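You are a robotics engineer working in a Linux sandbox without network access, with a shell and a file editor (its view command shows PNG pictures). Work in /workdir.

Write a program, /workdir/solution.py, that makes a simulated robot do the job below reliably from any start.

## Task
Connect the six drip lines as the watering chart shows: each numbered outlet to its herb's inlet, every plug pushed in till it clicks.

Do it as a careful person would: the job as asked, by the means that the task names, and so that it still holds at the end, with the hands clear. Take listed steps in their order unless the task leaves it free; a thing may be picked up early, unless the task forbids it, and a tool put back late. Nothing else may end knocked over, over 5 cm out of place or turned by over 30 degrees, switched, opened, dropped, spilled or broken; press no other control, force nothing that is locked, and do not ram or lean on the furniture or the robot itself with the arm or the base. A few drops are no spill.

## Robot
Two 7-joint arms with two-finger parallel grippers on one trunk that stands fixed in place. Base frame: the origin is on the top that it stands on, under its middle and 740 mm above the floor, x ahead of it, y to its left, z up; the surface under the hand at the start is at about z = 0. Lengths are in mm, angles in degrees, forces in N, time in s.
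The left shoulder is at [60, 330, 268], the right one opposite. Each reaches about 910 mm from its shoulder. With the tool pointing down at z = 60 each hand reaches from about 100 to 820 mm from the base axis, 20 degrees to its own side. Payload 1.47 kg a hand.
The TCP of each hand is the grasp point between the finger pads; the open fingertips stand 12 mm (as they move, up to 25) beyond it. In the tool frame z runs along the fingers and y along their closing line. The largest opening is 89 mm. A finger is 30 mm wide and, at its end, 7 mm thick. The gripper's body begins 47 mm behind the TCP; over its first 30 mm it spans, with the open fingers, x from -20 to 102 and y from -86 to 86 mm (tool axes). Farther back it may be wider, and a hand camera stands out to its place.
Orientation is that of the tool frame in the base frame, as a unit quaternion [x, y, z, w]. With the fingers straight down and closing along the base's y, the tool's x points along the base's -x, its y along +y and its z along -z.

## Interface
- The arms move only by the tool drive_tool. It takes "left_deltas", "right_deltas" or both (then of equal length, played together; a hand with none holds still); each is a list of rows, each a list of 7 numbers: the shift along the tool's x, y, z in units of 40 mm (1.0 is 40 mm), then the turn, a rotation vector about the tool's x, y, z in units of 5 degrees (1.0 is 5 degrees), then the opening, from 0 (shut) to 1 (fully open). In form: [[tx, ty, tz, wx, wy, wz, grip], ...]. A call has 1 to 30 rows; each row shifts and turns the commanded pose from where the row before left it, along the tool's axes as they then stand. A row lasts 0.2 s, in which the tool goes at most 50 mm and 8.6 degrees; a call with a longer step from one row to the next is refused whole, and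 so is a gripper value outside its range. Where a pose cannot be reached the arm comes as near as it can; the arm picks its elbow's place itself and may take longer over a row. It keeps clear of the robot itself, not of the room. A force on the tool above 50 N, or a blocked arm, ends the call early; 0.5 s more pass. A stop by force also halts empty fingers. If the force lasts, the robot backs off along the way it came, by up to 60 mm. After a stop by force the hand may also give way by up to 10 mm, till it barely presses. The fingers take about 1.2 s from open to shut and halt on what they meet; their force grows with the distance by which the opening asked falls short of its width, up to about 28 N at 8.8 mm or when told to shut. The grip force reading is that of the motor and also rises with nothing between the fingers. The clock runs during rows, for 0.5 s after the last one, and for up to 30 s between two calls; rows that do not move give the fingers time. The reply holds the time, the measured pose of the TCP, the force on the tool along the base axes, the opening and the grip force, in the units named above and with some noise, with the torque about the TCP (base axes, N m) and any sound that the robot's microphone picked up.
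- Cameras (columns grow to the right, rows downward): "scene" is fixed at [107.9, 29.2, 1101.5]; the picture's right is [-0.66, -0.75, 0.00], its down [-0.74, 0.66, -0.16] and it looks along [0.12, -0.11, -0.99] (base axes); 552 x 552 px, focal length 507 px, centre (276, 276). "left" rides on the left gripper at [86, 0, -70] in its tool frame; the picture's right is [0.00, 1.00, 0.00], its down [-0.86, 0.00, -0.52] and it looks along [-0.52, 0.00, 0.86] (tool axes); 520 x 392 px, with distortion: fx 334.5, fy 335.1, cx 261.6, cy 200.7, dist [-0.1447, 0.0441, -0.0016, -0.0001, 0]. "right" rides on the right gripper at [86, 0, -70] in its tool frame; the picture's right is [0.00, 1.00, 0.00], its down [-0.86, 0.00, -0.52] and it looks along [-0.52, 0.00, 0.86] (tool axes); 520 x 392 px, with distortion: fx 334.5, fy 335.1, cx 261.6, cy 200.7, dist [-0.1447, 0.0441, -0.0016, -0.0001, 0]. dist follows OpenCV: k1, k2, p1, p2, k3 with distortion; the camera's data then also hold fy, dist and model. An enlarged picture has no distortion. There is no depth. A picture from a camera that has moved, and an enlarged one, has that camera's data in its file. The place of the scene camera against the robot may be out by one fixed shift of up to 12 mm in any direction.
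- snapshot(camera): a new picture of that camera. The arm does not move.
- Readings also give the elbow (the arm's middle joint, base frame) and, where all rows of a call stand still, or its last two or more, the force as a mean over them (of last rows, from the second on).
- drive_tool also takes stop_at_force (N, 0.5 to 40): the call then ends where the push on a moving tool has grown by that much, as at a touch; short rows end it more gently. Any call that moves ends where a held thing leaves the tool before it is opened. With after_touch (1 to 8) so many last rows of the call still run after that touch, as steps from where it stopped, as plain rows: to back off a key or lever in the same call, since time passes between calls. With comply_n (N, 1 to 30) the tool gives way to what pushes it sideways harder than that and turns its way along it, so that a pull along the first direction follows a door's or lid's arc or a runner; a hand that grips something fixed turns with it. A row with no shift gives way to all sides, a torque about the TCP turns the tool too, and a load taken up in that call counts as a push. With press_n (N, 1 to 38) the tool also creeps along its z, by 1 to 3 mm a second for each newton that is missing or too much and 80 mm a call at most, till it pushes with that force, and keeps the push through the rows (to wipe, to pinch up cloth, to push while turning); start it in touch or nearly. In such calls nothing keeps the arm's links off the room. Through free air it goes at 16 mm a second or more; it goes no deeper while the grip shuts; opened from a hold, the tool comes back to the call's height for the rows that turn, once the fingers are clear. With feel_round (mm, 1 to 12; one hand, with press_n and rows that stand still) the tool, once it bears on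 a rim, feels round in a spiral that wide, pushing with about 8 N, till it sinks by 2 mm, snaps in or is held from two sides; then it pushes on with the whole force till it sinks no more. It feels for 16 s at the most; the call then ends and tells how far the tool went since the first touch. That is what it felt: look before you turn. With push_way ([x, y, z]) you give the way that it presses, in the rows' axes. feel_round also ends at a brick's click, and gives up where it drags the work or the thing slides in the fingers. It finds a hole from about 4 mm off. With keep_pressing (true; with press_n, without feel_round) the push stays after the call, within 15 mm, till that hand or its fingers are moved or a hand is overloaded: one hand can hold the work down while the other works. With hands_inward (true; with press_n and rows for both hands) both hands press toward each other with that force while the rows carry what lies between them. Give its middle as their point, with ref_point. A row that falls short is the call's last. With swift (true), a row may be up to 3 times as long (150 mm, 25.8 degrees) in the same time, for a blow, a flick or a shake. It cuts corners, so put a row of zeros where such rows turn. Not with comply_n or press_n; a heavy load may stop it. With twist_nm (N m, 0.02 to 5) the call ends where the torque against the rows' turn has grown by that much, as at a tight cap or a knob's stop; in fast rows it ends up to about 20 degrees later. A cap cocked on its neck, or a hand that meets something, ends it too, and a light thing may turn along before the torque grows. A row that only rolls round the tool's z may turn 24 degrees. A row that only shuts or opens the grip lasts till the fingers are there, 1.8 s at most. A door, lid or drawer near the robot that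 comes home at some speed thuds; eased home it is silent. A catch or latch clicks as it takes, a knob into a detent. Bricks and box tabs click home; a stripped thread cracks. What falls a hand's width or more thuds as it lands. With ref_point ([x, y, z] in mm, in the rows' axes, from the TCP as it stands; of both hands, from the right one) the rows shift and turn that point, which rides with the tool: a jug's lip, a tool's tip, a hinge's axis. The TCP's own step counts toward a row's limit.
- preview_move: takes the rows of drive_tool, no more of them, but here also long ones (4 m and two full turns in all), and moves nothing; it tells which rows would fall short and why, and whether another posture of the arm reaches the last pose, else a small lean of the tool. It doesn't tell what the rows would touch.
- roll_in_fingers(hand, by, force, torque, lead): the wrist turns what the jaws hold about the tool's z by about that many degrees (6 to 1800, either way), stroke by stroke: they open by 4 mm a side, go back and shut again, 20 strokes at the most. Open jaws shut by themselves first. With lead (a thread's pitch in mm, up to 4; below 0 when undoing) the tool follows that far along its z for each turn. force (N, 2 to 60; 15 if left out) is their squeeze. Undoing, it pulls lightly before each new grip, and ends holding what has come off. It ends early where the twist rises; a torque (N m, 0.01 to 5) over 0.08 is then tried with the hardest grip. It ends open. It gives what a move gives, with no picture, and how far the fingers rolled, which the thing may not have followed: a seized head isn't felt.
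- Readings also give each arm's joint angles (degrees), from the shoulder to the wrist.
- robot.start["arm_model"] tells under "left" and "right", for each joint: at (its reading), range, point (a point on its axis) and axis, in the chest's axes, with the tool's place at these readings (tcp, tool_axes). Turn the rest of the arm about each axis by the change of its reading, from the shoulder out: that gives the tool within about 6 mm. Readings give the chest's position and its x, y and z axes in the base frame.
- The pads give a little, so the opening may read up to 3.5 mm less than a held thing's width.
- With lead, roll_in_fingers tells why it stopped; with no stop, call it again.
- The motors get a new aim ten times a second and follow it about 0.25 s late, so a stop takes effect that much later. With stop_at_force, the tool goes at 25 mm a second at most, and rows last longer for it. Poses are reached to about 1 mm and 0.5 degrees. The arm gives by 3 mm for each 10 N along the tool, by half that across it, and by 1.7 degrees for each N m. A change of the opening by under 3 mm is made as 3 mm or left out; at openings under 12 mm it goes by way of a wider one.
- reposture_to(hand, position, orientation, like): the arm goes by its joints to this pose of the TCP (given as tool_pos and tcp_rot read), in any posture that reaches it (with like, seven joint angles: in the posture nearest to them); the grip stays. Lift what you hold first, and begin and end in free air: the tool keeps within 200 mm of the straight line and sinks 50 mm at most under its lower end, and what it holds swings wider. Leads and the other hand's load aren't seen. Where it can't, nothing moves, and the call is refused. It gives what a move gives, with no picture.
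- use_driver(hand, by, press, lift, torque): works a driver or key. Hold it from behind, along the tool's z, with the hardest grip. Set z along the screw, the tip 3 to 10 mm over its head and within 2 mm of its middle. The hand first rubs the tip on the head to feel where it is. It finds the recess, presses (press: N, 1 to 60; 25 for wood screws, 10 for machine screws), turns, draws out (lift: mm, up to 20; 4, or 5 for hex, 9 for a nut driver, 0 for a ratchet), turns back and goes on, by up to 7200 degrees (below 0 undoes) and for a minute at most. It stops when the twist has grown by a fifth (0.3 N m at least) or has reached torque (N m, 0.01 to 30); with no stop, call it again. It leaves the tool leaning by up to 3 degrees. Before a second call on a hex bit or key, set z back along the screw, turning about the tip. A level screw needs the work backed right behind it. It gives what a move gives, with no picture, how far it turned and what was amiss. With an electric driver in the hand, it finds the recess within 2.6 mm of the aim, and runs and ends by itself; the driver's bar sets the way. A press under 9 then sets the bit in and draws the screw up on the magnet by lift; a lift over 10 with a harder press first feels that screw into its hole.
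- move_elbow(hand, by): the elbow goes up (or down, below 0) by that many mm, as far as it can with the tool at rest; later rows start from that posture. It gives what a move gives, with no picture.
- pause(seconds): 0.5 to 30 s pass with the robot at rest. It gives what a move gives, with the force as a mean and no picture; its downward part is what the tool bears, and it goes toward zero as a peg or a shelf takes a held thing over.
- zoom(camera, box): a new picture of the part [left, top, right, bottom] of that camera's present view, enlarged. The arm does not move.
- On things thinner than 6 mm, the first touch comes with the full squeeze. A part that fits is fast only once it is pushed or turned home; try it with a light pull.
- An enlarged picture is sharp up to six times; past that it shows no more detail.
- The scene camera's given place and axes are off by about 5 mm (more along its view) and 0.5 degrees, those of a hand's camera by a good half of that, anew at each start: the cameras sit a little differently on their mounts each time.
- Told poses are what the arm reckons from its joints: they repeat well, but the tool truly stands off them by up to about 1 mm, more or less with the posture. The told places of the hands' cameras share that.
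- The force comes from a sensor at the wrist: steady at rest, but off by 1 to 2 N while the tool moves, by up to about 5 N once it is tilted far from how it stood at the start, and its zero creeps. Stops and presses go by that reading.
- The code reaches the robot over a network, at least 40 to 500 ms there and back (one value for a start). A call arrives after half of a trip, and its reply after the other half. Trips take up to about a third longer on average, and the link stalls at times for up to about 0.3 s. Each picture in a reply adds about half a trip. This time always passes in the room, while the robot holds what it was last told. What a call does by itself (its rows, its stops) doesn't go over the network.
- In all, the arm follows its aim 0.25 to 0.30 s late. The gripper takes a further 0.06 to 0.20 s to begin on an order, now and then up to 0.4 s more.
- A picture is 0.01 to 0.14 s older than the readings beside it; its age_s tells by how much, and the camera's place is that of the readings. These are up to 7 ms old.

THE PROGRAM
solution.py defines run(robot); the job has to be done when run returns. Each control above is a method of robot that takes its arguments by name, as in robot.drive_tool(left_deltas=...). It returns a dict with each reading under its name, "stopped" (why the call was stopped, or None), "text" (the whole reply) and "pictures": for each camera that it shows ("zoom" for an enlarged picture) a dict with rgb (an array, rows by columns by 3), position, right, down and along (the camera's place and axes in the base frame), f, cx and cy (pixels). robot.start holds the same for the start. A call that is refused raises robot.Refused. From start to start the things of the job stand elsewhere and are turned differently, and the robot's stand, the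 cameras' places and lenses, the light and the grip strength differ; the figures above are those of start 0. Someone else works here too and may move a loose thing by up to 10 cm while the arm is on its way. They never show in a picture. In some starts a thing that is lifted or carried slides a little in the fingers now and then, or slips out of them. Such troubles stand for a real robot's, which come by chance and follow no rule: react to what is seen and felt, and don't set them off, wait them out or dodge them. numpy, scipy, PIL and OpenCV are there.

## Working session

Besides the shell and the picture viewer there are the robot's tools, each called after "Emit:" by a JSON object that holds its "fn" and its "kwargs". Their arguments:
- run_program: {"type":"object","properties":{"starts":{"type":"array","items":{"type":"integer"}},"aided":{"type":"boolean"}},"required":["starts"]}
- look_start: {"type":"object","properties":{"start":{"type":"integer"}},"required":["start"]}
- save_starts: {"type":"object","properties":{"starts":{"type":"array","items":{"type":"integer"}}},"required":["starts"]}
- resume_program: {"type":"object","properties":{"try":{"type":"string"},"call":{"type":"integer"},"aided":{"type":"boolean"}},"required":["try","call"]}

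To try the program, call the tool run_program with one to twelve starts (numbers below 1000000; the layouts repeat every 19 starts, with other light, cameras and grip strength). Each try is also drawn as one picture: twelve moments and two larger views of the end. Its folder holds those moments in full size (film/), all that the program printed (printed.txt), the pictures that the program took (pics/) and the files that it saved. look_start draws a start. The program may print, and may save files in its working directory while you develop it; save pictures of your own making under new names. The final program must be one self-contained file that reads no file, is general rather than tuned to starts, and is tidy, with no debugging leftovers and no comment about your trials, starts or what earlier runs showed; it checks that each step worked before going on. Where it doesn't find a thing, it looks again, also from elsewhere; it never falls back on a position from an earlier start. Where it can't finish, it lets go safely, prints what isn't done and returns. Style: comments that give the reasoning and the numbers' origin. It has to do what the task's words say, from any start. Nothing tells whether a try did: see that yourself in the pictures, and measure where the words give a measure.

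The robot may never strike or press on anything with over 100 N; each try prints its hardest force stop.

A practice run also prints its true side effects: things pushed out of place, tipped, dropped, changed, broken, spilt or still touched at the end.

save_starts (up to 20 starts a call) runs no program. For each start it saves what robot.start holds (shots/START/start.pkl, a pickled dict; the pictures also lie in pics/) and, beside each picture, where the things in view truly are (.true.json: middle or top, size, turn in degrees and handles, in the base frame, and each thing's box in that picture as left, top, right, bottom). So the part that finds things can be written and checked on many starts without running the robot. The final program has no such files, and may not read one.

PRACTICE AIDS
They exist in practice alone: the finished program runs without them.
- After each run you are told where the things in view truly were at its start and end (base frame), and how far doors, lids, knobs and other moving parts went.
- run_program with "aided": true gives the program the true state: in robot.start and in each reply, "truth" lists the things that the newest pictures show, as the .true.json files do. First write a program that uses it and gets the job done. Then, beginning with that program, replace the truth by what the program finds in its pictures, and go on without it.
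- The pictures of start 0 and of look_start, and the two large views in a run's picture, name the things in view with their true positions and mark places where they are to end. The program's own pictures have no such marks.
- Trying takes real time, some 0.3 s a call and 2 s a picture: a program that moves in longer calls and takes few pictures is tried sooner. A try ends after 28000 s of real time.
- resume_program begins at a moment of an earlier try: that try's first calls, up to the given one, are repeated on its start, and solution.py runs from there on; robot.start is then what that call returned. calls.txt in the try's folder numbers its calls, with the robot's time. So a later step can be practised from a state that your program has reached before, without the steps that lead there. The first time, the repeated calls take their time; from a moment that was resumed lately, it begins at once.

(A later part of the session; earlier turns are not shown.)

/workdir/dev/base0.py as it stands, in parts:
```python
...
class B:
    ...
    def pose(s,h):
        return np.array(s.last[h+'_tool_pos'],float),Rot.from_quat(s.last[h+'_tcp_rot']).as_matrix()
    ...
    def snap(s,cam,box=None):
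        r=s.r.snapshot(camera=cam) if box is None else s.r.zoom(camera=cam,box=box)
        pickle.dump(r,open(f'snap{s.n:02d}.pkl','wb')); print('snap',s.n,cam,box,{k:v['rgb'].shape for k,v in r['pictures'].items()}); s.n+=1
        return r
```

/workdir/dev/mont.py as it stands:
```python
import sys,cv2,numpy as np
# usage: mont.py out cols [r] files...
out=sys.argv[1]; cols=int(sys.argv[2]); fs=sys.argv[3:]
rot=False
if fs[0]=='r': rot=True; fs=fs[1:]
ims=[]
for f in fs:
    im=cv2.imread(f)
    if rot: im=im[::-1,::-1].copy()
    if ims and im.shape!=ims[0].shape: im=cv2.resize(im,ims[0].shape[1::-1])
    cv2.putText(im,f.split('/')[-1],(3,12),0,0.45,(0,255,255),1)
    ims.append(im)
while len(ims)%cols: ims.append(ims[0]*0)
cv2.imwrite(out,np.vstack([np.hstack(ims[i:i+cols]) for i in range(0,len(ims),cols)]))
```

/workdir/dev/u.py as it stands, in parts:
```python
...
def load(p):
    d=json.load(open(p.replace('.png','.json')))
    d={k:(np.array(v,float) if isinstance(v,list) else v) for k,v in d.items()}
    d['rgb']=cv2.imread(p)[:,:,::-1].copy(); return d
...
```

```bash
cd /workdir; d=$(ls -d runs/* | tail -1); echo $d; cut -c1-380 $d/printed.txt | grep -v ^snap | head -12; cd $d/pics; python /workdir/dev/mont.py /workdir/pics/a.png 3 r $(ls *.png | grep -v ^000 | tail -6)
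```

```text
runs/007_start1
    ['time: 49.7', 'tool_pos: [407.2, -42.4, 62.9]', 'ft_force: [0.0, 0.2, 0.3]', 'opening: 15.9'] []
{'name': 'green plug', 'centre': [413.0, -43.0, 42.0], 'size': [14.0, 16.0, 48.0], 'yaw': 37.0, 'tilt': 91, 'foot_top_z': [35.0, 50.0]}
    ['time: 52.6', 'tool_pos: [415.8, -42.1, 62.4]', 'ft_force: [2.2, 0.0, -0.6]', 'opening: 15.9', "stopped in row 10 (left hand): the force on the tool changed by as much as was asked; the commanded pose now lies on the row's line, as far along as the tool got"] []
{'name': 'green plug', 'centre': [421.0, -42.0, 42.0], 'size': [14.0, 16.0, 48.0], 'yaw': 30.0, 'tilt': 91, 'foot_top_z': [35.0, 49.0]}
    ['time: 53.6', 'tool_pos: [415.8, -42.2, 62.4]', 'ft_force: [-0.4, 2.6, 1.0]', 'opening: 15.9'] []
    ['time: 54.4', 'tool_pos: [415.9, -42.3, 62.4]', 'ft_force: [-3.4, 3.4, 2.7]', 'opening: 15.9'] []
    ['time: 55.3', 'tool_pos: [416.8, -42.3, 62.4]', 'ft_force: [-5.3, 3.7, 3.2]', 'opening: 15.9'] []
    ['time: 56.1', 'tool_pos: [417.6, -42.2, 62.3]', 'ft_force: [-7.6, 3.8, 4.4]', 'opening: 15.9'] []
    ['time: 57.0', 'tool_pos: [418.8, -42.3, 62.5]', 'ft_force: [-8.7, 5.5, 5.5]', 'opening: 15.9'] []
    ['time: 57.9', 'tool_pos: [421.1, -42.2, 62.3]', 'ft_force: [-8.8, 5.1, 5.5]', 'opening: 15.9', 'heard: snap'] ['heard']
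    ['time: 58.7', 'tool_pos: [422.6, -42.4, 62.5]', 'ft_force: [-9.9, 5.8, 6.2]', 'opening: 15.9'] []
    ['time: 59.6', 'tool_pos: [422.6, -42.4, 62.5]', 'ft_force: [-14.4, 7.1, 7.7]', 'opening: 15.9'] []
```

View /workdir/pics/a.png

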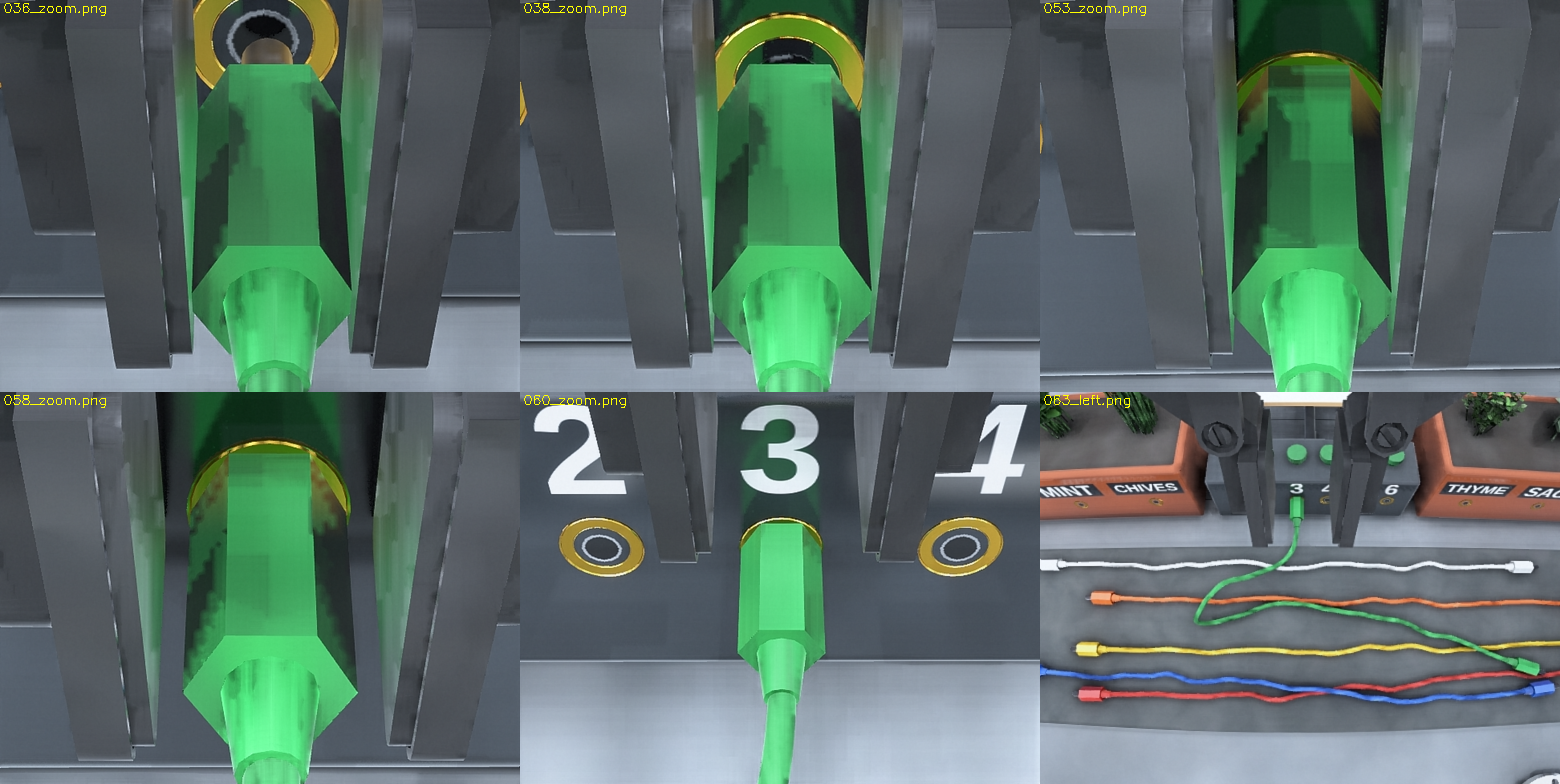

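```bash
cd /workdir; cat > dev/ex4.py <<'EOF'
def run(robot):
    b=B(robot); b.grip['left']=0
    def show(h='left'): print('   ',[l.replace('left_','') for l in b.last['text'].split('\n') if not l.startswith(('right' if h=='left' else 'left','chest',h+'_joint',h+'_elb',h+' joints',h+'_wri',h+'_grip'))])
    def mv(d,n=1,**k):
        p,R=b.pose('left'); d=R.T@np.array(d,float)/40/n
        b.last=robot.drive_tool(left_deltas=[[*map(float,d),0,0,0,b.grip['left']]]*n,**k); show()
    def tr():
        r=b.snap('left',[195,230,325,328]); print([t for t in r['truth'] if t['name']=='green plug'][0])
    mv([7,-0.8,0]); tr()
    mv([6,0,0],6,stop_at_force=3)
    way=[float(x) for x in b.pose('left')[1].T@[1,0,0]]
    mv([0,0,0],2,press_n=12,feel_round=4,push_way=way); tr()
    mv([0,0,0],2)
    mv([2,0,0],2)
    mv([-6,0,0],2)
    for i in range(8):
        mv([-3,0,0],1)
        if b.last['left_tool_pos'][0]<410: break
    tr()
EOF
(cat dev/base0.py;  cat dev/ex4.py) > solution.py
```

```text
(no output)
```

Emit:
{"fn": "resume_program", "kwargs": {"try": "005_start1", "call": 24, "aided": true}}

```text
start 1: the program ran to its end; ended at 64 s after 13 calls; force stops 0; side effects: green drip line a is still touched; picture: runs/008_start1/film.png
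truly, at the start (base frame, mm): red drip line middle [224.0, -111.0, 5.0]; red plug middle [213.0, 195.0, 9.0], turned -105.0 degrees; red plug middle [236.0, -418.0, 9.0], turned -56.0 degrees; blue drip line middle [224.0, -26.0, 6.0]; blue plug middle [237.0, 281.0, 9.0], turned -126.0 degrees; blue plug middle [217.0, -332.0, 9.0], turned -143.0 degrees; yellow drip line middle [267.0, -101.0, 5.0]; yellow plug middle [265.0, 206.0, 9.0], turned -41.0 degrees; yellow plug middle [270.0, -408.0, 9.0], turned -125.0 degrees; green drip line middle [303.0, -13.0, 5.0]; green plug middle [307.0, 293.0, 9.0], turned -55.0 degrees; green plug middle [255.0, -313.0, 9.0], turned -112.0 degrees; orange drip line middle [324.0, -109.0, 5.0]; orange plug middle [328.0, 198.0, 9.0], turned -42.0 degrees; orange plug middle [317.0, -416.0, 9.0], turned -97.0 degrees; white drip line middle [370.0, -26.0, 5.0]
truly, at the end (base frame, mm): red drip line middle [224.0, -111.0, 5.0]; red plug middle [213.0, 195.0, 9.0], turned -110.0 degrees; red plug middle [236.0, -418.0, 9.0], turned -67.0 degrees; blue drip line middle [224.0, -26.0, 6.0]; blue plug middle [237.0, 281.0, 9.0], turned -126.0 degrees; blue plug middle [217.0, -332.0, 9.0], turned -143.0 degrees; yellow drip line middle [267.0, -101.0, 5.0]; yellow plug middle [265.0, 206.0, 9.0], turned -43.0 degrees; yellow plug middle [270.0, -408.0, 9.0], turned -109.0 degrees; green drip line middle [305.0, -74.0, 22.0]; green plug middle [412.0, -43.0, 43.0], turned 143.0 degrees; green plug middle [243.0, -315.0, 11.0], turned 167.0 degrees; orange drip line middle [324.0, -109.0, 5.0]; orange plug middle [328.0, 198.0, 9.0], turned -36.0 degrees; orange plug middle [317.0, -416.0, 9.0], turned -104.0 degrees; white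 drip line middle [370.0, -26.0, 5.0]
    ['time: 49.8', 'tool_pos: [407.4, -44.4, 60.8]', 'tcp_rot: [0.0, 0.999, -0.001, 0.045]', 'ft_force: [-0.1, 0.2, 0.2]', 'opening: 15.9']
snap 0 left [195, 230, 325, 328] {'zoom': (392, 520, 3)}
{'name': 'green plug', 'centre': [413.0, -45.0, 40.0], 'size': [14.0, 16.0, 48.0], 'yaw': 38.0, 'tilt': 91, 'foot_top_z': [33.0, 47.0]}
    ['time: 51.8', 'tool_pos: [410.4, -45.2, 60.9]', 'tcp_rot: [0.001, 0.999, -0.001, 0.045]', 'ft_force: [-0.4, 0.0, 0.1]', 'opening: 15.9', "stopped in row 6 (left hand): the force on the tool changed by as much as was asked; the commanded pose now lies on the row's line, as far along as the tool got"]
    ['time: 57.5', 'tool_pos: [423.3, -42.8, 63.2]', 'tcp_rot: [-0.004, 1.0, 0.01, 0.023]', 'ft_force: [-0.9, 0.3, 0.3]', 'mean force: [-7.2, 1.05, 1.29]', 'opening: 15.9', 'the left tool went since the first touch: [12.6, 2.6, 2.9]', 'heard: snap', 'stopped in row 2 (left hand): it sank and bears again, or is held from two sides; the commanded pose is now the measured one']
snap 1 left [195, 230, 325, 328] {'zoom': (392, 520, 3)}
{'name': 'green plug', 'centre': [428.0, -42.0, 43.0], 'size': [14.0, 16.0, 48.0], 'yaw': 144.0, 'tilt': 88, 'foot_top_z': [35.0, 51.0]}
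    ['time: 58.8', 'tool_pos: [423.3, -42.8, 63.2]', 'tcp_rot: [-0.004, 1.0, 0.01, 0.023]', 'ft_force: [-0.3, 0.2, 0.2]', 'mean force: [-0.41, 0.24, 0.17]', 'opening: 15.9']
    ['time: 59.8', 'tool_pos: [423.4, -42.8, 63.2]', 'tcp_rot: [-0.003, 1.0, 0.011, 0.022]', 'ft_force: [-3.9, 0.9, 1.5]', 'opening: 15.9']
    ['time: 60.9', 'tool_pos: [423.2, -42.7, 63.1]', 'tcp_rot: [-0.005, 1.0, 0.007, 0.025]', 'ft_force: [6.9, -2.7, -3.3]', 'opening: 15.9']
    ['time: 61.7', 'tool_pos: [421.5, -42.8, 63.5]', 'tcp_rot: [-0.005, 1.0, 0.007, 0.027]', 'ft_force: [9.2, -2.8, -3.9]', 'opening: 15.9']
    ['time: 62.6', 'tool_pos: [416.1, -42.7, 63.5]', 'tcp_rot: [-0.005, 1.0, 0.009, 0.024]', 'ft_force: [2.9, -0.4, -0.2]', 'opening: 15.9']
    ['time: 63.4', 'tool_pos: [410.4, -42.7, 63.5]', 'tcp_rot: [-0.005, 1.0, 0.01, 0.023]', 'ft_force: [0.2, 0.1, 0.4]', 'opening: 15.9', 'heard: pop']
    ['time: 64.3', 'tool_pos: [407.3, -43.3, 63.4]', 'tcp_rot: [-0.004, 1.0, 0.01, 0.023]', 'ft_force: [0.3, 0.1, 0.3]', 'opening: 15.9']
snap 2 left [195, 230, 325, 328] {'zoom': (392, 520, 3)}
{'name': 'green plug', 'centre': [412.0, -43.0, 43.0], 'size': [14.0, 16.0, 48.0], 'yaw': 143.0, 'tilt': 88, 'foot_top_z': [35.0, 51.0]}
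```

```bash
cd /workdir; d=$(ls -d runs/* | tail -1); echo $d; cut -c1-580 $d/printed.txt | grep -v ^snap | head -6
```

```text
runs/008_start1
    ['time: 49.8', 'tool_pos: [407.4, -44.4, 60.8]', 'tcp_rot: [0.0, 0.999, -0.001, 0.045]', 'ft_force: [-0.1, 0.2, 0.2]', 'opening: 15.9']
{'name': 'green plug', 'centre': [413.0, -45.0, 40.0], 'size': [14.0, 16.0, 48.0], 'yaw': 38.0, 'tilt': 91, 'foot_top_z': [33.0, 47.0]}
    ['time: 51.8', 'tool_pos: [410.4, -45.2, 60.9]', 'tcp_rot: [0.001, 0.999, -0.001, 0.045]', 'ft_force: [-0.4, 0.0, 0.1]', 'opening: 15.9', "stopped in row 6 (left hand): the force on the tool changed by as much as was asked; the commanded pose now lies on the row's line, as far along as the tool got"]
    ['time: 57.5', 'tool_pos: [423.3, -42.8, 63.2]', 'tcp_rot: [-0.004, 1.0, 0.01, 0.023]', 'ft_force: [-0.9, 0.3, 0.3]', 'mean force: [-7.2, 1.05, 1.29]', 'opening: 15.9', 'the left tool went since the first touch: [12.6, 2.6, 2.9]', 'heard: snap', 'stopped in row 2 (left hand): it sank and bears again, or is held from two sides; the commanded pose is now the measured one']
{'name': 'green plug', 'centre': [428.0, -42.0, 43.0], 'size': [14.0, 16.0, 48.0], 'yaw': 144.0, 'tilt': 88, 'foot_top_z': [35.0, 51.0]}
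    ['time: 58.8', 'tool_pos: [423.3, -42.8, 63.2]', 'tcp_rot: [-0.004, 1.0, 0.01, 0.023]', 'ft_force: [-0.3, 0.2, 0.2]', 'mean force: [-0.41, 0.24, 0.17]', 'opening: 15.9']
```

```bash
mkdir -p /workdir/src; cd /workdir; cat > src/a_head.py <<'EOF'
import itertools

import cv2
import numpy as np
from scipy import ndimage
from scipy.optimize import linear_sum_assignment
from scipy.spatial.transform import Rotation

UP = np.array([0.0, 0.0, 1.0])


class Setback(Exception):
    """A step did not work. The job looks again and tries another way."""


EOF
cat > src/b_geom.py <<'EOF'
# ---------------------------------------------------------------- geometry

def unit(v):
    v = np.asarray(v, float)
    return v / np.maximum(np.linalg.norm(v, axis=-1, keepdims=True), 1e-9)


def heading(yaw):
    """The level direction at an angle from the base's x."""
    return np.array([np.cos(np.radians(yaw)), np.sin(np.radians(yaw)), 0.0])


def yaw_of(v):
    return float(np.degrees(np.arctan2(v[1], v[0])))


def wrap(angle):
    return (angle + 180.0) % 360.0 - 180.0


def at_height(p, z):
    return np.array([p[0], p[1], z], float)


def attitude(yaw, tilt=0.0, roll=0.0):
    """Tool axes with the fingers down and the camera looking along yaw.

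    Tilt swings the fingertips forward, roll swings them to the left.
    """
    turn = Rotation.from_euler("ZXY", [yaw, roll, -tilt], degrees=True)
    return turn.as_matrix() @ np.diag([-1.0, 1.0, -1.0])


def turn_between(a, b):
    """Rotation vector in degrees, in the axes a, that turns a into b."""
    return Rotation.from_matrix(a.T @ b).as_rotvec(degrees=True)


def between(start, end, step, turn):
    """Poses along the straight way from start (left out) to end."""
    (p, a), (q, b) = start, end
    w = turn_between(a, b)
    n = int(np.ceil(max(np.linalg.norm(q - p) / step, np.linalg.norm(w) / turn, 1)))
    return [(p + (q - p) * t, a @ Rotation.from_rotvec(w * t, degrees=True).as_matrix())
            for t in np.arange(1, n + 1) / n]


def sample(image, uv):
    """Bilinear values of an image at pixel places of any shape (..., 2)."""
    flat = np.ascontiguousarray(uv, np.float32).reshape(len(uv), -1, 2)
    values = cv2.remap(image, flat, None, cv2.INTER_LINEAR, borderMode=cv2.BORDER_REPLICATE)
    return values.reshape(uv.shape[:-1] + image.shape[2:])


class View:
    """A picture together with the camera that took it."""

    def __init__(self, picture, shift=0.0):
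        self.rgb = np.asarray(picture["rgb"], np.float32)
        self.eye = np.asarray(picture["position"], float) + shift
        self.axes = np.array([picture[k] for k in ("right", "down", "along")], float).T
        self.focal = np.array([picture["f"], picture.get("fy", picture["f"])], float)
        self.centre = np.array([picture["cx"], picture["cy"]], float)
        self.dist = np.asarray(picture.get("dist", np.zeros(5)), float)
        self.size = np.array(self.rgb.shape[1::-1])

    def project(self, points):
        c = (np.asarray(points, float) - self.eye) @ self.axes
        # The lens polynomial folds back far outside the picture, hence the clip.
        n = np.clip(c[..., :2] / np.maximum(c[..., 2:], 1.0), -1.5, 1.5)
        if self.dist.any():
            k1, k2, p1, p2, k3 = self.dist
            x, y = n[..., 0], n[..., 1]
            r = x * x + y * y
            k = 1 + r * (k1 + r * (k2 + r * k3))
            n = np.stack([x * k + 2 * p1 * x * y + p2 * (r + 2 * x * x),
                          y * k + 2 * p2 * x * y + p1 * (r + 2 * y * y)], -1)
        return n * self.focal + self.centre

    def sees(self, points, margin=1.0):
        uv = self.project(points)
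        return ((uv >= margin) & (uv <= self.size - 1 - margin)).all(-1)

    def colours(self, points):
        return sample(self.rgb, self.project(points))


EOF
cat > src/c_motion.py <<'EOF'
# ------------------------------------------------------------------ motion

class Arm:
    """Kinematics of one arm, used to choose a posture that suits a whole move.

    With the wrist in its usual posture the elbow cannot fold enough for plugs
    near the arm's foot, and the last joint meets its limit just where a plug
    points away from the shoulder. With the wrist turned over, both go well but
    the reach is shorter. So the posture is chosen anew for each plug.
    """

    def __init__(self, model, chest, chest_axes):
        self.zero = np.array(model["at"], float)
        self.low, self.high = np.array(model["range"], float).T
        self.points = np.array(model["point"]) @ chest_axes + chest
        self.axes = unit(np.array(model["axis"]) @ chest_axes)
        self.tcp = np.array(model["tcp"]) @ chest_axes + chest
        self.tool = (np.array(model["tool_axes"]) @ chest_axes).T
        self.skews = np.array([np.cross(np.eye(3), a) for a in self.axes])

    def forward(self, q):
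        """TCP, tool axes, joint points and joint axes for postures (n, 7)."""
        angle = np.radians(q - self.zero)[..., None, None]
        turns = np.eye(3) + np.sin(angle) * self.skews + (1 - np.cos(angle)) * (self.skews @ self.skews)
        rot, shift = np.tile(np.eye(3), (len(q), 1, 1)), np.zeros((len(q), 3))
        points, axes = [], []
        for i in range(7):
            points.append(rot @ self.points[i] + shift)
            axes.append(rot @ self.axes[i])
            rot = rot @ turns[:, i]
            shift = points[-1] - rot @ self.points[i]
        return rot @ self.tcp + shift, rot @ self.tool, np.stack(points, 1), np.stack(axes, 1)

    def margin(self, q):
        return np.minimum(q - self.low, self.high - q).min(-1)

    def solve(self, pose, q, rounds):
        """Damped least squares; the spare joint steers away from the limits."""
        q = np.array(q, float)
        for i in range(rounds + 1):
            tcp, tool, points, axes = self.forward(q)
            # 200 mm of shift weigh as much as one radian of turn.
            turn = Rotation.from_matrix(pose[1] @ tool.transpose(0, 2, 1)).as_rotvec()
            error = np.hstack([(pose[0] - tcp) / 200, turn])
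            if i == rounds:
                return q, np.linalg.norm(error, axis=1) < 0.005
            jac_t = np.concatenate([np.cross(axes, tcp[:, None] - points) / 200, axes], 2)
            jac = jac_t.transpose(0, 2, 1)
            wish = np.maximum(self.low + 30 - q, 0) - np.maximum(q + 30 - self.high, 0)
            wish[:, 2] -= 0.08 * q[:, 2]
            wish = np.radians(np.clip(0.5 * wish, -8, 8))[..., None] * (i < rounds - 2)
            gain = np.linalg.solve(jac @ jac_t + 3e-4 * np.eye(6), error[..., None] - jac @ wish)
            step = (wish + jac_t @ gain)[..., 0]
            q += np.degrees(step / np.maximum(1, np.abs(step).max(1, keepdims=True) / 0.35))

    def postures(self, path, now):
        """Postures at path[0] from which all of the path can be driven: (cost, joints), best first."""
        seeds = np.array([[0, 0, swing, 130, roll, bend, 0] for swing in (-40, 0, 40)
                          for roll, bend in ((0, 45), (150, -45), (-150, -45))], float)
        tcp, _, points, axes = self.forward(seeds)
        for q, p, joints, spin in zip(seeds, tcp, points, axes[:, 0, 2]):
            q[0] = wrap(yaw_of(path[0][0] - joints[0]) - yaw_of(p - joints[0])) * np.sign(spin)
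        _, tool, _, axes = self.forward(seeds)
        for q, rot, spin in zip(seeds, tool, axes[:, 6, 2]):
            q[6] = wrap(yaw_of(path[0][1][:, 1]) - yaw_of(rot[:, 1])) * np.sign(spin)
        # Near its limit the last joint may come from either side.
        other = seeds[np.abs(seeds[:, 6]) > 130]
        other[:, 6] -= 360 * np.sign(other[:, 6])
        first, good = self.solve(path[0], np.vstack([seeds, other, [now]]), 30)
        q, margin, elbow = first, self.margin(first), self.forward(first)[2][:, 3, 2]
        for start, end in zip(path, path[1:]):
            for pose in between(start, end, 70, 25):
                q, reached = self.solve(pose, q, 6)
                good &= reached
                margin = np.minimum(margin, self.margin(q))
            elbow = np.minimum(elbow, self.forward(q)[2][:, 3, 2])
        # An elbow above the shoulder is clear of all that stands on the table.
        elbow = elbow - self.points[0, 2]
        good &= (margin > 3) & (elbow > 40)
        cost = (np.maximum(20 - margin, 0) / 8 + np.maximum(200 - elbow, 0) / 150
                + np.abs(first - now).max(1) / 200)
        found = []
        for i in np.argsort(cost):
            if good[i] and all(np.abs(first[i] - known).max() > 25 for _, known in found):
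                found.append((cost[i], first[i]))
        return found


class Link:
    """The robot and its newest readings, shared by both hands."""

    def __init__(self, robot):
        self.robot = robot
        self.state = dict(robot.start)

    def call(self, control, **arguments):
        try:
            reply = getattr(self.robot, control)(**arguments)
        except self.robot.Refused as refusal:
            raise Setback(f"{control} was refused: {refusal}") from None
        if "left_tool_pos" in reply:
            self.state = reply
        return reply


class Hand:
    """One arm with its gripper and camera, driven in base coordinates."""

    def __init__(self, link, name):
        self.link, self.name = link, name
        self.side = 1 if name == "left" else -1
        start = link.robot.start
        self.arm = Arm(start["arm_model"][name], np.array(start["chest position"]),
                       np.array(start["chest axes"]))
        self.asked = self.opening
        self.mount_error = np.zeros(3)
        # The camera's model in the tool's frame, to aim pictures before they are taken.
        self.camera = self.snapshot()
        position, axes = self.pose
        self.camera.eye = (self.camera.eye - position) @ axes
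        self.camera.axes = axes.T @ self.camera.axes

    def reading(self, name):
        return np.array(self.link.state[f"{self.name}_{name}"], float)

    @property
    def position(self):
        return self.reading("tool_pos")

    @property
    def axes(self):
        return Rotation.from_quat(self.reading("tcp_rot")).as_matrix()

    @property
    def pose(self):
        return self.position, self.axes

    @property
    def joints(self):
        return self.reading("joint angles")

    @property
    def opening(self):
        return float(self.reading("opening"))

    @property
    def force(self):
        return self.reading("ft_force")

    def drive(self, *poses, step=35.0, turn=8.0, rest=0, **options):
        """Go straight through poses in rows of at most step and turn. True unless stopped."""
        way = [self.pose]
        for pose in poses:
            way += between(way[-1], pose, step, turn)
        way += way[-1:] * rest
        grip = float(np.clip(self.asked / FULL_OPENING, 0, 1))
        rows = [[*((q - p) @ a / 40).tolist(), *(turn_between(a, b) / 5).tolist(), grip]
                for (p, a), (q, b) in zip(way, way[1:])]
        rows = np.round(rows, 6).tolist()
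        for i in range(0, len(rows), 30):
            if self.link.call("drive_tool", **{f"{self.name}_deltas": rows[i:i + 30]}, **options)["stopped"]:
                return False
        return True

    def shift(self, by, **options):
        return self.drive((self.position + by, self.axes), **options)

    def is_at(self, pose):
        return (np.linalg.norm(pose[0] - self.position) < 4
                and np.linalg.norm(turn_between(self.axes, pose[1])) < 2)

    def move(self, *poses, **options):
        """Like drive, but the last pose has to be reached; the arm gets a second go at it."""
        if self.drive(*poses, **options) and not self.is_at(poses[-1]):
            self.drive(poses[-1], **options)
        if not self.is_at(poses[-1]):
            raise Setback(self.link.state["stopped"] or f"the {self.name} arm fell short")

    def set_opening(self, opening):
        self.asked = opening
        return self.drive(rest=1)

    def reposture(self, pose, joints):
        self.link.call("reposture_to", hand=self.name, position=pose[0].tolist(), like=joints.tolist(),
                       orientation=Rotation.from_matrix(pose[1]).as_quat().tolist())
        if not self.is_at(pose):
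            raise Setback(self.link.state["stopped"] or f"the {self.name} arm fell short")

    def pose_for_eye(self, eye, axes):
        """The tool pose that puts the camera at eye."""
        return np.asarray(eye, float) - axes @ self.camera.eye, axes

    def snapshot(self):
        picture = self.link.call("snapshot", camera=self.name)["pictures"][self.name]
        return View(picture, self.axes @ self.mount_error)

    def zoom(self, points, around=0.0):
        """An enlarged picture of the points and of so many mm around them."""
        local = (np.reshape(points, (-1, 3)) - self.position) @ self.axes - self.mount_error
        size = self.camera.size
        uv = np.clip(self.camera.project(local), 0, size)
        rim = around * self.camera.focal / np.linalg.norm(local - self.camera.eye, axis=1).min()
        low, high = np.maximum(uv.min(0) - rim, 0), np.minimum(uv.max(0) + rim, size)
        span = size * np.clip(((high - low) / size).max(), 1 / 6, 1)
        corner = np.clip((low + high - span) / 2, 0, size - span)
        box = [int(round(v)) for v in (*corner, *(corner + span))]
        picture = self.link.call("zoom", camera=self.name, box=box)["pictures"]["zoom"]
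        return View(picture, self.axes @ self.mount_error)


EOF
cat > dev/rec.py <<'EOF'


# ---- development recorder
import pickle as _pk, traceback as _tb
_run = run
class _Rec:
    def __init__(s, r):
        s.r = r; s.start = r.start; s.Refused = r.Refused; s.log = [('start', {}, s._pack(r.start))]
    def _pack(s, rep):
        rep = dict(rep)
        rep['pictures'] = {k: dict(v, rgb=cv2.imencode('.png', np.asarray(v['rgb'], np.uint8))[1]) for k, v in rep.get('pictures', {}).items()}
        return rep
    def __getattr__(s, name):
        def f(**k):
            try: rep = getattr(s.r, name)(**k)
            except s.r.Refused as e:
                s.log.append((name, k, {'refused': str(e)})); raise
            s.log.append((name, k, s._pack(rep))); s.last = rep
            return rep
        return f
def run(robot):
    r = _Rec(robot)
    import builtins
    globals()['print'] = lambda *a: builtins.print(f'[{len(r.log)-1}]', *a)
    np.set_printoptions(precision=1, suppress=True, linewidth=200)
    try: _run(r)
    except Exception: _tb.print_exc(); print(_tb.format_exc())
    finally:
        _pk.dump(r.log, open('log.pkl', 'wb'))
        builtins.print(('.' * 200 + '\n') * 15)
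EOF
cat > dev/ex5.py <<'EOF'
FULL_OPENING=88.8
def run(robot):
    link=Link(robot); H={n:Hand(link,n) for n in ('left','right')}
    def goto(h,pose,more=()):
        ps=h.arm.postures([pose,*more],h.joints)
        for c,q in ps:
            try:
                t=link.state['time']; h.reposture(pose,q); print(h.name,pose[0],'like',q,'got',h.joints,'cost %.1f'%c,'dt %.1f'%(link.state['time']-t)); return
            except Setback as e: print('fail',q,e)
        print('NO POSTURE',pose[0]); h.move(pose)
    def park(h): goto(h,(np.array([230,560.*h.side,340]),attitude(90*h.side)))
    for h in H.values():
        p=h.position
        h.move((np.array([min(p[0],340),p[1],340]),h.axes))
    park(H['right'])
    for h in H.values():
        for y in ((20,160,300,440) if h.side>0 else (-120,-260,-400,-540)):
            goto(h,h.pose_for_eye([240,y,230],attitude(0,22))); h.snapshot()
        tr=robot.snapshot(camera='scene')['truth']
        yc=np.mean([t['centre'][1] for t in tr if 'line' in t['name']])
        ye=h.side*max(h.side*yc,-70)
        if h.side*yc>-60 or h.side<0:
            goto(h,h.pose_for_eye([190,yc,370],attitude(0,40))); h.snapshot(); h.zoom([[535,yc-150,90],[535,yc+150,90],[640,yc,400]])
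        goto(h,h.pose_for_eye([190,ye,540],attitude(0,-11,np.degrees(np.arctan2(yc-ye,540)))))
        h.snapshot()
        h.set_opening(22)
        for s in (1,-1): h.zoom([[x,yc+s*y,0] for x in (135,445) for y in (-15,470)])
        for col in ('white','red') if h.side>0 else ('green','blue'):
            ps=[t['centre'] for t in tr if t['name']==col+' plug' and (t['centre'][1]-yc)*h.side>0]
            if not ps:
                c=[t for t in tr if t['name']==col+' drip line'][0]['corners']; ps=[np.array(max(c,key=lambda p:p[1]*h.side))+[0,22*h.side,0]]
            p=np.array(ps[0],float); A=attitude(90*h.side,3); d=heading(90*h.side)
            look=h.pose_for_eye(p-50*d+175*UP,A); hov=(p-8*d+48*UP,A)
            goto(h,(look[0]+130*UP,A),[look,hov,(p-8*d+18*UP,A)])
            try:
                h.move(look); h.zoom(p,45); h.move(hov); h.zoom(p,28); print('plug',col,p,h.joints)
            except Setback as e: print('FAIL',e,h.position,h.joints,link.state['text'][-300:])
            h.drive((np.array([290,h.position[1],240]),A))
        park(h)
EOF
cat src/a_head.py src/b_geom.py src/c_motion.py dev/ex5.py dev/rec.py > solution.py
```

```text
(no output)
```

Emit:
{"fn": "run_program", "kwargs": {"starts": [0,6], "aided": true}}

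```text
start 0: the program ran to its end; ended at 81 s after 63 calls; force stops 1, the hardest at 103 N; side effects: none; picture: runs/009_start0/film.png
truly, at the start (base frame, mm): red drip line middle [236.0, -199.0, 5.0]; red plug middle [254.0, 107.0, 9.0], turned -3.0 degrees; red plug middle [223.0, -506.0, 9.0], turned -117.0 degrees; blue drip line middle [207.0, -108.0, 5.0]; blue plug middle [212.0, 199.0, 9.0], turned -57.0 degrees; blue plug middle [213.0, -414.0, 9.0], turned -117.0 degrees; yellow drip line middle [277.0, -196.0, 7.0]; yellow plug middle [271.0, 110.0, 9.0], turned 2.0 degrees; yellow plug middle [278.0, -503.0, 9.0], turned -177.0 degrees; green drip line middle [282.0, -135.0, 8.0]; green plug middle [288.0, 172.0, 9.0], turned -1.0 degrees; green plug middle [236.0, -437.0, 9.0], turned 169.0 degrees; orange drip line middle [335.0, -197.0, 5.0]; orange plug middle [328.0, 110.0, 9.0], turned -69.0 degrees; orange plug middle [342.0, -504.0, 9.0], turned -93.0 degrees; white drip line middle [348.0, -113.0, 5.0]
truly, at the end (base frame, mm): red drip line middle [236.0, -199.0, 5.0]; red plug middle [254.0, 107.0, 9.0], turned -3.0 degrees; red plug middle [223.0, -506.0, 9.0], turned -117.0 degrees; blue drip line middle [207.0, -108.0, 5.0]; blue plug middle [212.0, 199.0, 9.0], turned -57.0 degrees; blue plug middle [213.0, -414.0, 9.0], turned -117.0 degrees; yellow drip line middle [277.0, -196.0, 7.0]; yellow plug middle [271.0, 110.0, 9.0], turned 2.0 degrees; yellow plug middle [278.0, -503.0, 9.0], turned -177.0 degrees; green drip line middle [282.0, -135.0, 8.0]; green plug middle [288.0, 172.0, 9.0], turned -1.0 degrees; green plug middle [236.0, -437.0, 9.0], turned 169.0 degrees; orange drip line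 middle [335.0, -197.0, 5.0]; orange plug middle [328.0, 110.0, 9.0], turned -69.0 degrees; orange plug middle [342.0, -504.0, 9.0], turned -93.0 degrees; white drip line middle [348.0, -113.0, 5.0]
......................................................................................
........................................................................................................................................................................................................
........................................................................................................................................................................................................
........................................................................................................................................................................................................
........................................................................................................................................................................................................
........................................................................................................................................................................................................
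........................................................................................................................................................................................................
........................................................................................................................................................................................................
........................................................................................................................................................................................................
........................................................................................................................................................................................................
........................................................................................................................................................................................................
........................................................................................................................................................................................................
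........................................................................................................................................................................................................

start 6: the program ran to its end; ended at 100 s after 67 calls; force stops 1, the hardest at 73 N; side effects: none; picture: runs/009_start6/film.png
truly, at the start (base frame, mm): red drip line middle [205.0, 5.0, 5.0]; red plug middle [205.0, 312.0, 9.0], turned -113.0 degrees; red plug middle [205.0, -302.0, 9.0], turned -46.0 degrees; blue drip line middle [228.0, 92.0, 5.0]; blue plug middle [236.0, 399.0, 9.0], turned -141.0 degrees; blue plug middle [220.0, -215.0, 9.0], turned -97.0 degrees; yellow drip line middle [266.0, -12.0, 5.0]; yellow plug middle [279.0, 295.0, 9.0], turned -43.0 degrees; yellow plug middle [254.0, -319.0, 9.0], turned -112.0 degrees; green drip line middle [301.0, 66.0, 5.0]; green plug middle [306.0, 373.0, 9.0], turned -77.0 degrees; green plug middle [296.0, -241.0, 9.0], turned -79.0 degrees; orange drip line middle [330.0, -5.0, 5.0]; orange plug middle [321.0, 302.0, 9.0], turned -39.0 degrees; orange plug middle [340.0, -312.0, 9.0], turned -108.0 degrees; white drip line middle [359.0, 62.0, 5.0]
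truly, at the end (base frame, mm): red drip line middle [205.0, 5.0, 5.0]; red plug middle [205.0, 312.0, 9.0], turned -113.0 degrees; red plug middle [205.0, -302.0, 9.0], turned -46.0 degrees; blue drip line middle [228.0, 92.0, 5.0]; blue plug middle [236.0, 399.0, 9.0], turned -141.0 degrees; blue plug middle [220.0, -215.0, 9.0], turned -97.0 degrees; yellow drip line middle [266.0, -12.0, 5.0]; yellow plug middle [279.0, 295.0, 9.0], turned -43.0 degrees; yellow plug middle [254.0, -319.0, 9.0], turned -112.0 degrees; green drip line middle [301.0, 66.0, 5.0]; green plug middle [306.0, 373.0, 9.0], turned -77.0 degrees; green plug middle [296.0, -241.0, 9.0], turned -79.0 degrees; orange drip line middle [330.0, -5.0, 5.0]; orange plug middle [321.0, 302.0, 9.0], turned -39.0 degrees; orange plug middle [340.0, -312.0, 9.0], turned -108.0 degrees; white drip line middle [359.0, 62.0, 5.0]
......................................................................................
........................................................................................................................................................................................................
........................................................................................................................................................................................................
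........................................................................................................................................................................................................
........................................................................................................................................................................................................
........................................................................................................................................................................................................
........................................................................................................................................................................................................
........................................................................................................................................................................................................
........................................................................................................................................................................................................
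........................................................................................................................................................................................................
........................................................................................................................................................................................................
........................................................................................................................................................................................................
........................................................................................................................................................................................................
```

```bash
cd /workdir; for d in $(ls -d runs/* | tail -2); do echo $d; grep -v '^\.\.\.' $d/printed.txt | cut -c1-250 | tr -s ' '; done
```

```text
runs/009_start0
[5] right [ 230. -560. 340.] like [ -22.9 -41. -20.3 130.9 -13.2 88.3 -128.1] got [ -22.8 -41.2 -20.4 131. -13.2 88.3 -128.1] cost 1.1 dt 5.2
[6] left [345.7 19.8 197.7] like [ 50.8 -15.1 3.2 142.6 -25.6 42.1 -108.4] got [ 50. -15.1 4. 142.7 -25.4 41.8 -108.2] cost 0.2 dt 1.6
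[8] left [345.7 159.8 197.7] like [ 57.4 -41. -19.8 160.3 -37.7 47.5 -116.4] got [ 56.8 -40.8 -19.2 160.4 -37.2 47.3 -116.9] cost 0.1 dt 1.6
[10] left [345.7 299.8 197.7] like [ -46. -33.4 34.3 146.3 -146.4 -44.5 -33.5] got [ -45.9 -33.3 34.2 146.3 -146.5 -44.6 -33.6] cost 0.5 dt 3.0
[12] left [345.7 439.8 197.7] like [ -48.6 -18.2 10.9 140.5 -154.8 -42.3 -54.2] got [ -48.2 -18.1 10.7 140.5 -155.2 -42.3 -53.6] cost 0.1 dt 1.5
[15] fail [ 85.4 -1. -28.7 81.7 13.9 97.4 -122.2] stopped (left hand): the force on the tool passed its limit at 103 N (the readings are from after the stop); the commanded pose is now the measured one
[16] left [261. -83.8 456.5] like [ 59.3 -0.9 -3.1 81.7 14.3 97.5 -122.6] got [ 46.7 -0.9 9.4 81.5 14.5 97.6 -122.8] cost 0.8 dt 3.5
[21] left [345.2 233.4 249. ] like [ -8.4 -37.3 24. 143.3 11.9 72.4 -82.7] got [ -8.5 -37.2 24.2 143.1 11.8 72.6 -82.4] cost 0.3 dt 3.1
[25] plug white [345. 194. 9.] [-11.3 -9.8 41.1 158. 7.5 31.1 -67.1]
[27] left [254.2 146.4 249. ] like [ 13.6 -45. 24.7 147. 15. 77.4 -62.2] got [ 15.5 -44.7 23.3 147.2 14. 77.1 -61. ] cost 0.3 dt 1.2
[31] plug red [254. 107. 9.] [ 12.9 -13.5 41.2 160.4 13.1 33.1 -48.5]
[33] left [230. 560. 340.] like [ -0.4 -48.8 -32.7 129.8 -24. 93.7 -114.9] got [ -0.2 -48.9 -32.9 129.8 -24. 93.7 -114.9] cost 0.3 dt 2.0
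[34] right [ 346.6 -119.6 197.4] like [ 15.4 -36.2 28.2 157.8 3.1 38.1 -141. ] got [ 16.1 -36. 27.7 157.8 2. 38.2 -140. ] cost 0.3 dt 1.8
[36] right [ 346.6 -259.6 197.4] like [ -42.5 -34.5 40.5 144.5 -146.6 -44.5 -23.5] got [ -42.3 -34.4 40.3 144.5 -146.9 -44.4 -23. ] cost 0.7 dt 3.8
[38] right [ 346.6 -399.6 197.4] like [ -46.1 -22.7 15.9 143.4 -154.1 -42. -47.3] got [ -45.2 -22.6 15.1 143.4 -154.5 -41.8 -46.8] cost 0.1 dt 1.6
[40] right [ 346.6 -539.6 197.4] like [ -57.2 -4.6 5.2 128.6 -154.7 -44.9 -68.4] got [ -50.2 -4.6 -1.2 128.6 -155.4 -44.5 -67.4] cost 0.1 dt 2.1
[43] right [ 301.4 -157.6 372. ] like [ -31.5 -57.7 35.4 125.8 -147.9 -64.3 -2.7] got [ -31.8 -57.8 35.6 125.7 -147.6 -64.5 -2.7] cost 0.4 dt 2.3
[46] right [ 261.6 -157.6 454.7] like [ 72.3 -31.1 -23.2 103.6 -3.2 112.1 -128.2] got [ 70.7 -30.6 -22.2 103.6 -2.7 112. -128.9] cost 0.9 dt 4.8
[51] right [ 236.4 -477.2 248.5] like [-112. -38.3 46.8 135. -152.7 -72.3 10.3] got [-109.8 -37.1 45.8 135. -153.9 -71.4 12.1] cost 0.9 dt 4.9
[55] plug green [ 236. -437. 9.] [-112.1 -23.8 71.1 157.5 -142.5 -34.5 15.6]
[57] right [ 213.4 -454.2 248.5] like [-106.2 -43. 39.5 140.5 -154. -73.8 8.5] got [-105.5 -42.7 39. 140.6 -154.2 -73.5 8.7] cost 0.5 dt 1.1
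[61] plug blue [ 213. -414. 9.] [ -94.3 -22.9 57.2 162.4 -147.9 -32.8 23.7]
[63] right [ 230. -560. 340.] like [ -22.9 -41. -20.3 130.9 -13.2 88.3 -128.1] got [ -22.8 -40.9 -20.4 130.9 -13.2 88.5 -128.2] cost 0.8 dt 5.3

runs/009_start6
[5] right [ 230. -560. 340.] like [ -8.6 -45.3 -28.6 130.3 -19.9 91.2 -120. ] got [ -9.2 -45.2 -28.7 130.4 -19.5 91. -120.5] cost 0.2 dt 1.7
[6] left [346.6 19.9 198.2] like [ 81.5 -16.7 -26.2 141.5 -36.2 46.3 -100.7] got [ 79.3 -16.3 -23.9 141.5 -35.6 46.2 -101. ] cost 0.3 dt 2.0
[8] left [346.6 159.9 198.2] like [ 57.3 -40.9 -19.8 160.2 -37.7 47.5 -116.6] got [ 56.4 -40.9 -19.2 160.5 -36.9 46.9 -117.3] cost 0.1 dt 1.6
[10] left [346.6 299.9 198.2] like [ -46.1 -33.3 34.4 146.1 -146.5 -44.6 -33.5] got [ -45.5 -32.9 34.2 146. -147. -44.3 -32.8] cost 0.5 dt 3.3
[12] left [346.6 439.9 198.2] like [ -48.5 -18.1 10.9 140.3 -154.9 -42.3 -54. ] got [ -50.1 -18. 12.2 140.3 -154.3 -42.6 -54.9] cost 0.1 dt 1.7
[15] left [301.2 34.6 372.7] like [ -40. -56.2 55.3 106.5 -145.1 -68.6 16.1] got [ -40.5 -57. 54.9 106.7 -144.2 -69. 15.2] cost 0.4 dt 3.6
[18] left [262.1 34.6 455.3] like [ 83.6 -14.2 -27.3 91.4 2.9 107.2 -122. ] got [ 79.5 -13.8 -24.1 91.4 3.4 107.2 -123. ] cost 0.9 dt 5.5
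[23] left [357.1 409.4 249.2] like [ 29.4 -41.8 -33.7 142.8 -25.6 75.6 -80.2] got [ 28.6 -41.4 -33.3 142.7 -25. 75.4 -81. ] cost 0.6 dt 2.5
[27] plug white [357. 369. 9.] [ 35.1 -16. -44.3 162.3 -27.7 31.9 -74.1]
[29] left [205.1 352.4 249.2] like [ 52.3 -45.6 -27.4 147.2 157.8 -77.7 128. ] got [ 47.3 -43.9 -25.2 146.9 159.5 -76.3 124.2] cost 1.5 dt 4.8
[33] plug red [205. 312. 9.] [ 56. -13.8 -31.6 163.5 160.6 -31.2 132.3]
[35] fail [ -23. -41. -20.3 130.9 -13.2 88.3 -128.2] stopped (left hand): the force on the tool passed its limit at 73 N (the readings are from after the stop); the commanded pose is now the measured one
[36] left [230. 560. 340.] like [ -53.6 -37.5 0. 131.4 0. 86.2 -143.6] got [ -49.7 -37.6 -2.8 131.4 -1.6 86.2 -141.6] cost 1.3 dt 3.6
[37] right [ 345.8 -119.9 197.1] like [ 39.7 -32.2 3.2 157.3 -20.4 40.2 -123.4] got [ 39.8 -32.1 3.3 157.2 -20.8 40.4 -122.7] cost 0.3 dt 1.9
[39] right [ 345.8 -259.9 197.1] like [ -42.4 -34.6 40.3 144.6 -146.6 -44.5 -23.6] got [ -42.1 -34.4 40. 144.6 -146.9 -44.5 -23.3] cost 0.6 dt 3.6
[41] right [ 345.8 -399.9 197.1] like [ -46.2 -22.8 15.8 143.6 -154. -42. -47.6] got [ -45.1 -22.5 15. 143.5 -154.5 -41.8 -47. ] cost 0.1 dt 2.4
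[43] right [ 345.8 -539.9 197.1] like [ -57.3 -4.6 5. 128.7 -154.6 -44.9 -68.6] got [ -50.5 -4.4 -1.5 128.4 -155.3 -44.8 -67.9] cost 0.1 dt 1.5
[46] right [300.9 34.7 371.4] like [ -48.6 -55.2 66.8 90.9 -145.1 -72.3 26.8] got [ -49.4 -56.6 65.7 91.2 -143. -73. 25.3] cost 0.6 dt 3.4
[49] right [260.8 34.7 454.7] like [ 83.6 -1.7 -27.4 80.4 8.7 107.2 -121.7] got [ 68.7 -1.6 -13. 80.5 9. 107.2 -122. ] cost 0.9 dt 7.8
[54] right [ 296.1 -280.4 248.4] like [ -65.2 -36.2 53.1 131.4 -153.5 -73.2 64.1] got [ -65.1 -36. 53.1 131.4 -153.6 -73.1 64.5] cost 0.9 dt 6.8
[58] plug green [ 296. -241. 9.] [ -85.1 -29.8 94.9 144.9 -137.2 -41.6 65.7]
[60] fail [ -41.6 -44.6 38.8 142. -156.1 -76.2 72.4] reposture_to was refused: it found no way there; nothing moved
[60] NO POSTURE [ 220.1 -254.4 248.4]
[65] plug blue [ 220. -215. 9.] [ -52.7 -18.8 81.4 152.8 -151.4 -35.2 94. ]
[67] right [ 230. -560. 340.] like [ -22.9 -41. -20.3 130.9 -13.2 88.3 -128.1] got [ -22.7 -41.3 -20.4 131.1 -13.4 88.2 -128.1] cost 1.1 dt 7.1
```

```bash
cd /workdir; sed -i "s/        builtins.print(('.' \* 200 + '\\\\n') \* 15)/        builtins.print(' ' * 2600)/" dev/rec.py; tail -2 dev/rec.py; cat > dev/lg.py <<'EOF'
import pickle, glob, cv2, numpy as np, sys, os
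np.set_printoptions(precision=1, suppress=True, linewidth=200)
for _f in sorted(glob.glob('/workdir/src/*.py')): exec(compile(open(_f).read(),_f,'exec'))
def getlog(run):
    return pickle.load(open(glob.glob(f'/workdir/runs/{run}')[0]+'/log.pkl','rb'))
def pic(entry):
    p=dict(list(entry[2]['pictures'].values())[0]); p['rgb']=cv2.imdecode(p['rgb'],1); return p
def save(name,rgb): cv2.imwrite('/workdir/pics/'+name,np.clip(rgb,0,255).astype(np.uint8)[:,:,::-1])
def grid(ims,cols):
    ims=list(ims)
    while len(ims)%cols: ims.append(ims[0]*0)
    return np.vstack([np.hstack(ims[i:i+cols]) for i in range(0,len(ims),cols)])
def state_before(L,i):
    while 'left_tool_pos' not in L[i][2]: i-=1
    return L[i][2]
EOF
cd dev; python -c "
from lg import *
for run,i in (('009_start0',15),('009_start6',35)):
    L=getlog(run); s=L[0][2]; a=Arm(s['arm_model']['left'],np.array(s['chest position']),np.array(s['chest axes']))
    q0=np.array(state_before(L,i-1)['left_joint angles']); q1=np.array(L[i][1]['like'])
    print(q0,q1,'stopped at',L[i][2]['left_joint angles'],L[i][2]['left_tool_pos'])
    q=q0+np.linspace(0,1,9)[:,None]*(q1-q0); t,R,P,_=a.forward(q)
    for k in range(9): print(q[k],t[k],t[k]+R[k]@[100,0,-70])
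"; cd ../runs/009_start0/pics; ls *.png | tr '\n' ' '
```

```text
        _pk.dump(r.log, open('log.pkl', 'wb'))
        builtins.print(' ' * 2600)
[ -48.2  -18.1   10.7  140.5 -155.2  -42.3  -53.6] [  85.4   -1.   -28.7   81.7   13.9   97.4 -122.2] stopped at [-23.1, -5.9, 30.4, 133.6, -119.9, -37.7, -64.8] [428.1, 101.0, 227.8]
[ -48.2  -18.1   10.7  140.5 -155.2  -42.3  -53.6] [345.1 439.6 197.1] [226.2 439.2 224.9]
[ -31.5  -16.     5.8  133.1 -134.1  -24.8  -62.2] [497.4 404.6 278. ] [377.9 405.3 253. ]
[ -14.8  -13.8    0.8  125.8 -112.9   -7.4  -70.8] [598.  362.  381.8] [493.1 351.6 320.2]
[  1.9 -11.7  -4.1 118.4 -91.8  10.1 -79.3] [648.1 322.9 466.2] [557.7 291.1 390.7]
[ 18.6  -9.5  -9.  111.1 -70.7  27.5 -87.9] [660.2 278.4 504.5] [573.9 223.7 437.7]
[ 35.3  -7.4 -13.9 103.7 -49.5  45.  -96.5] [638.  209.2 496.3] [544.1 141.6 457.5]
[  52.    -5.3  -18.9   96.4  -28.4   62.5 -105.1] [570.  107.8 464.8] [464.1  47.2 467.5]
[  68.7   -3.1  -23.8   89.    -7.2   79.9 -113.7] [442.3  -4.8 443.3] [334.5 -35.2 491.7]
[  85.4   -1.   -28.7   81.7   13.9   97.4 -122.2] [261.  -83.8 456.5] [176.2 -69.7 543.1]
[ 58.5 -22.7 -36.3 133.  163.  -67.6 120.9] [ -23.   -41.   -20.3  130.9  -13.2   88.3 -128.2] stopped at [24.8, -23.9, -10.9, 157.3, 80.0, -14.1, -10.4] [487.0, 350.4, 230.2]
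[ 58.5 -22.7 -36.3 133.  163.  -67.6 120.9] [290.1 303.7 240.9] [289.3 200.5 306.2]
[ 48.3 -25.  -34.3 132.7 141.  -48.1  89.8] [413.4 381.5 260.5] [332.7 292.9 283.2]
[ 38.1 -27.3 -32.3 132.5 119.  -28.6  58.6] [504.9 446.9 333.7] [392.  422.3 294.5]
[ 28.  -29.6 -30.3 132.2  96.9  -9.1  27.5] [550.4 478.  421.9] [456.3 540.4 375.6]
[ 17.8 -31.8 -28.3 132.   74.9  10.4  -3.6] [554.5 474.9 481.3] [499.8 582.6 499.2]
[  7.6 -34.1 -26.3 131.7  52.9  29.9 -34.8] [527.2 461.3 485.4] [508.1 535.2 580.7]
[ -2.6 -36.4 -24.3 131.4  30.9  49.3 -65.9] [469.5 467.8 439.2] [473.  460.6 561. ]
[-12.8 -38.7 -22.3 131.2   8.9  68.8 -97. ] [372.  507.2 376.2] [380.  433.4 473.1]
[ -23.   -41.   -20.3  130.9  -13.2   88.3 -128.2] [230. 560. 340.] [230. 460. 410.]
000_left.png 000_right.png 000_scene.png 001_left.png 002_right.png 008_left.png 010_left.png 013_left.png 015_left.png 016_scene.png 020_left.png 022_zoom.png 023_zoom.png 027_zoom.png 029_zoom.png 034_zoom.png 036_zoom.png 041_right.png 044_right.png 046_right.png 048_right.png 049_scene.png 051_right.png 052_zoom.png 055_right.png 057_zoom.png 058_zoom.png 062_zoom.png 064_zoom.png 069_zoom.png 071_zoom.png 
```

```bash
cd /workdir/dev; python -c "
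from lg import *
L=getlog('009_start0')
ix=[i for i,e in enumerate(L) if e[0] in('zoom','snapshot') and e[1]['camera']!='scene']; print(ix)
save('a.png',grid([pic(L[i])['rgb'][::-1,::-1] for i in (35,39,45,17,19,20,29,53,55)],3))
"
```

```text
[1, 2, 7, 9, 11, 13, 17, 19, 20, 23, 25, 29, 31, 35, 37, 39, 41, 44, 45, 47, 49, 50, 53, 55, 59, 61]
```

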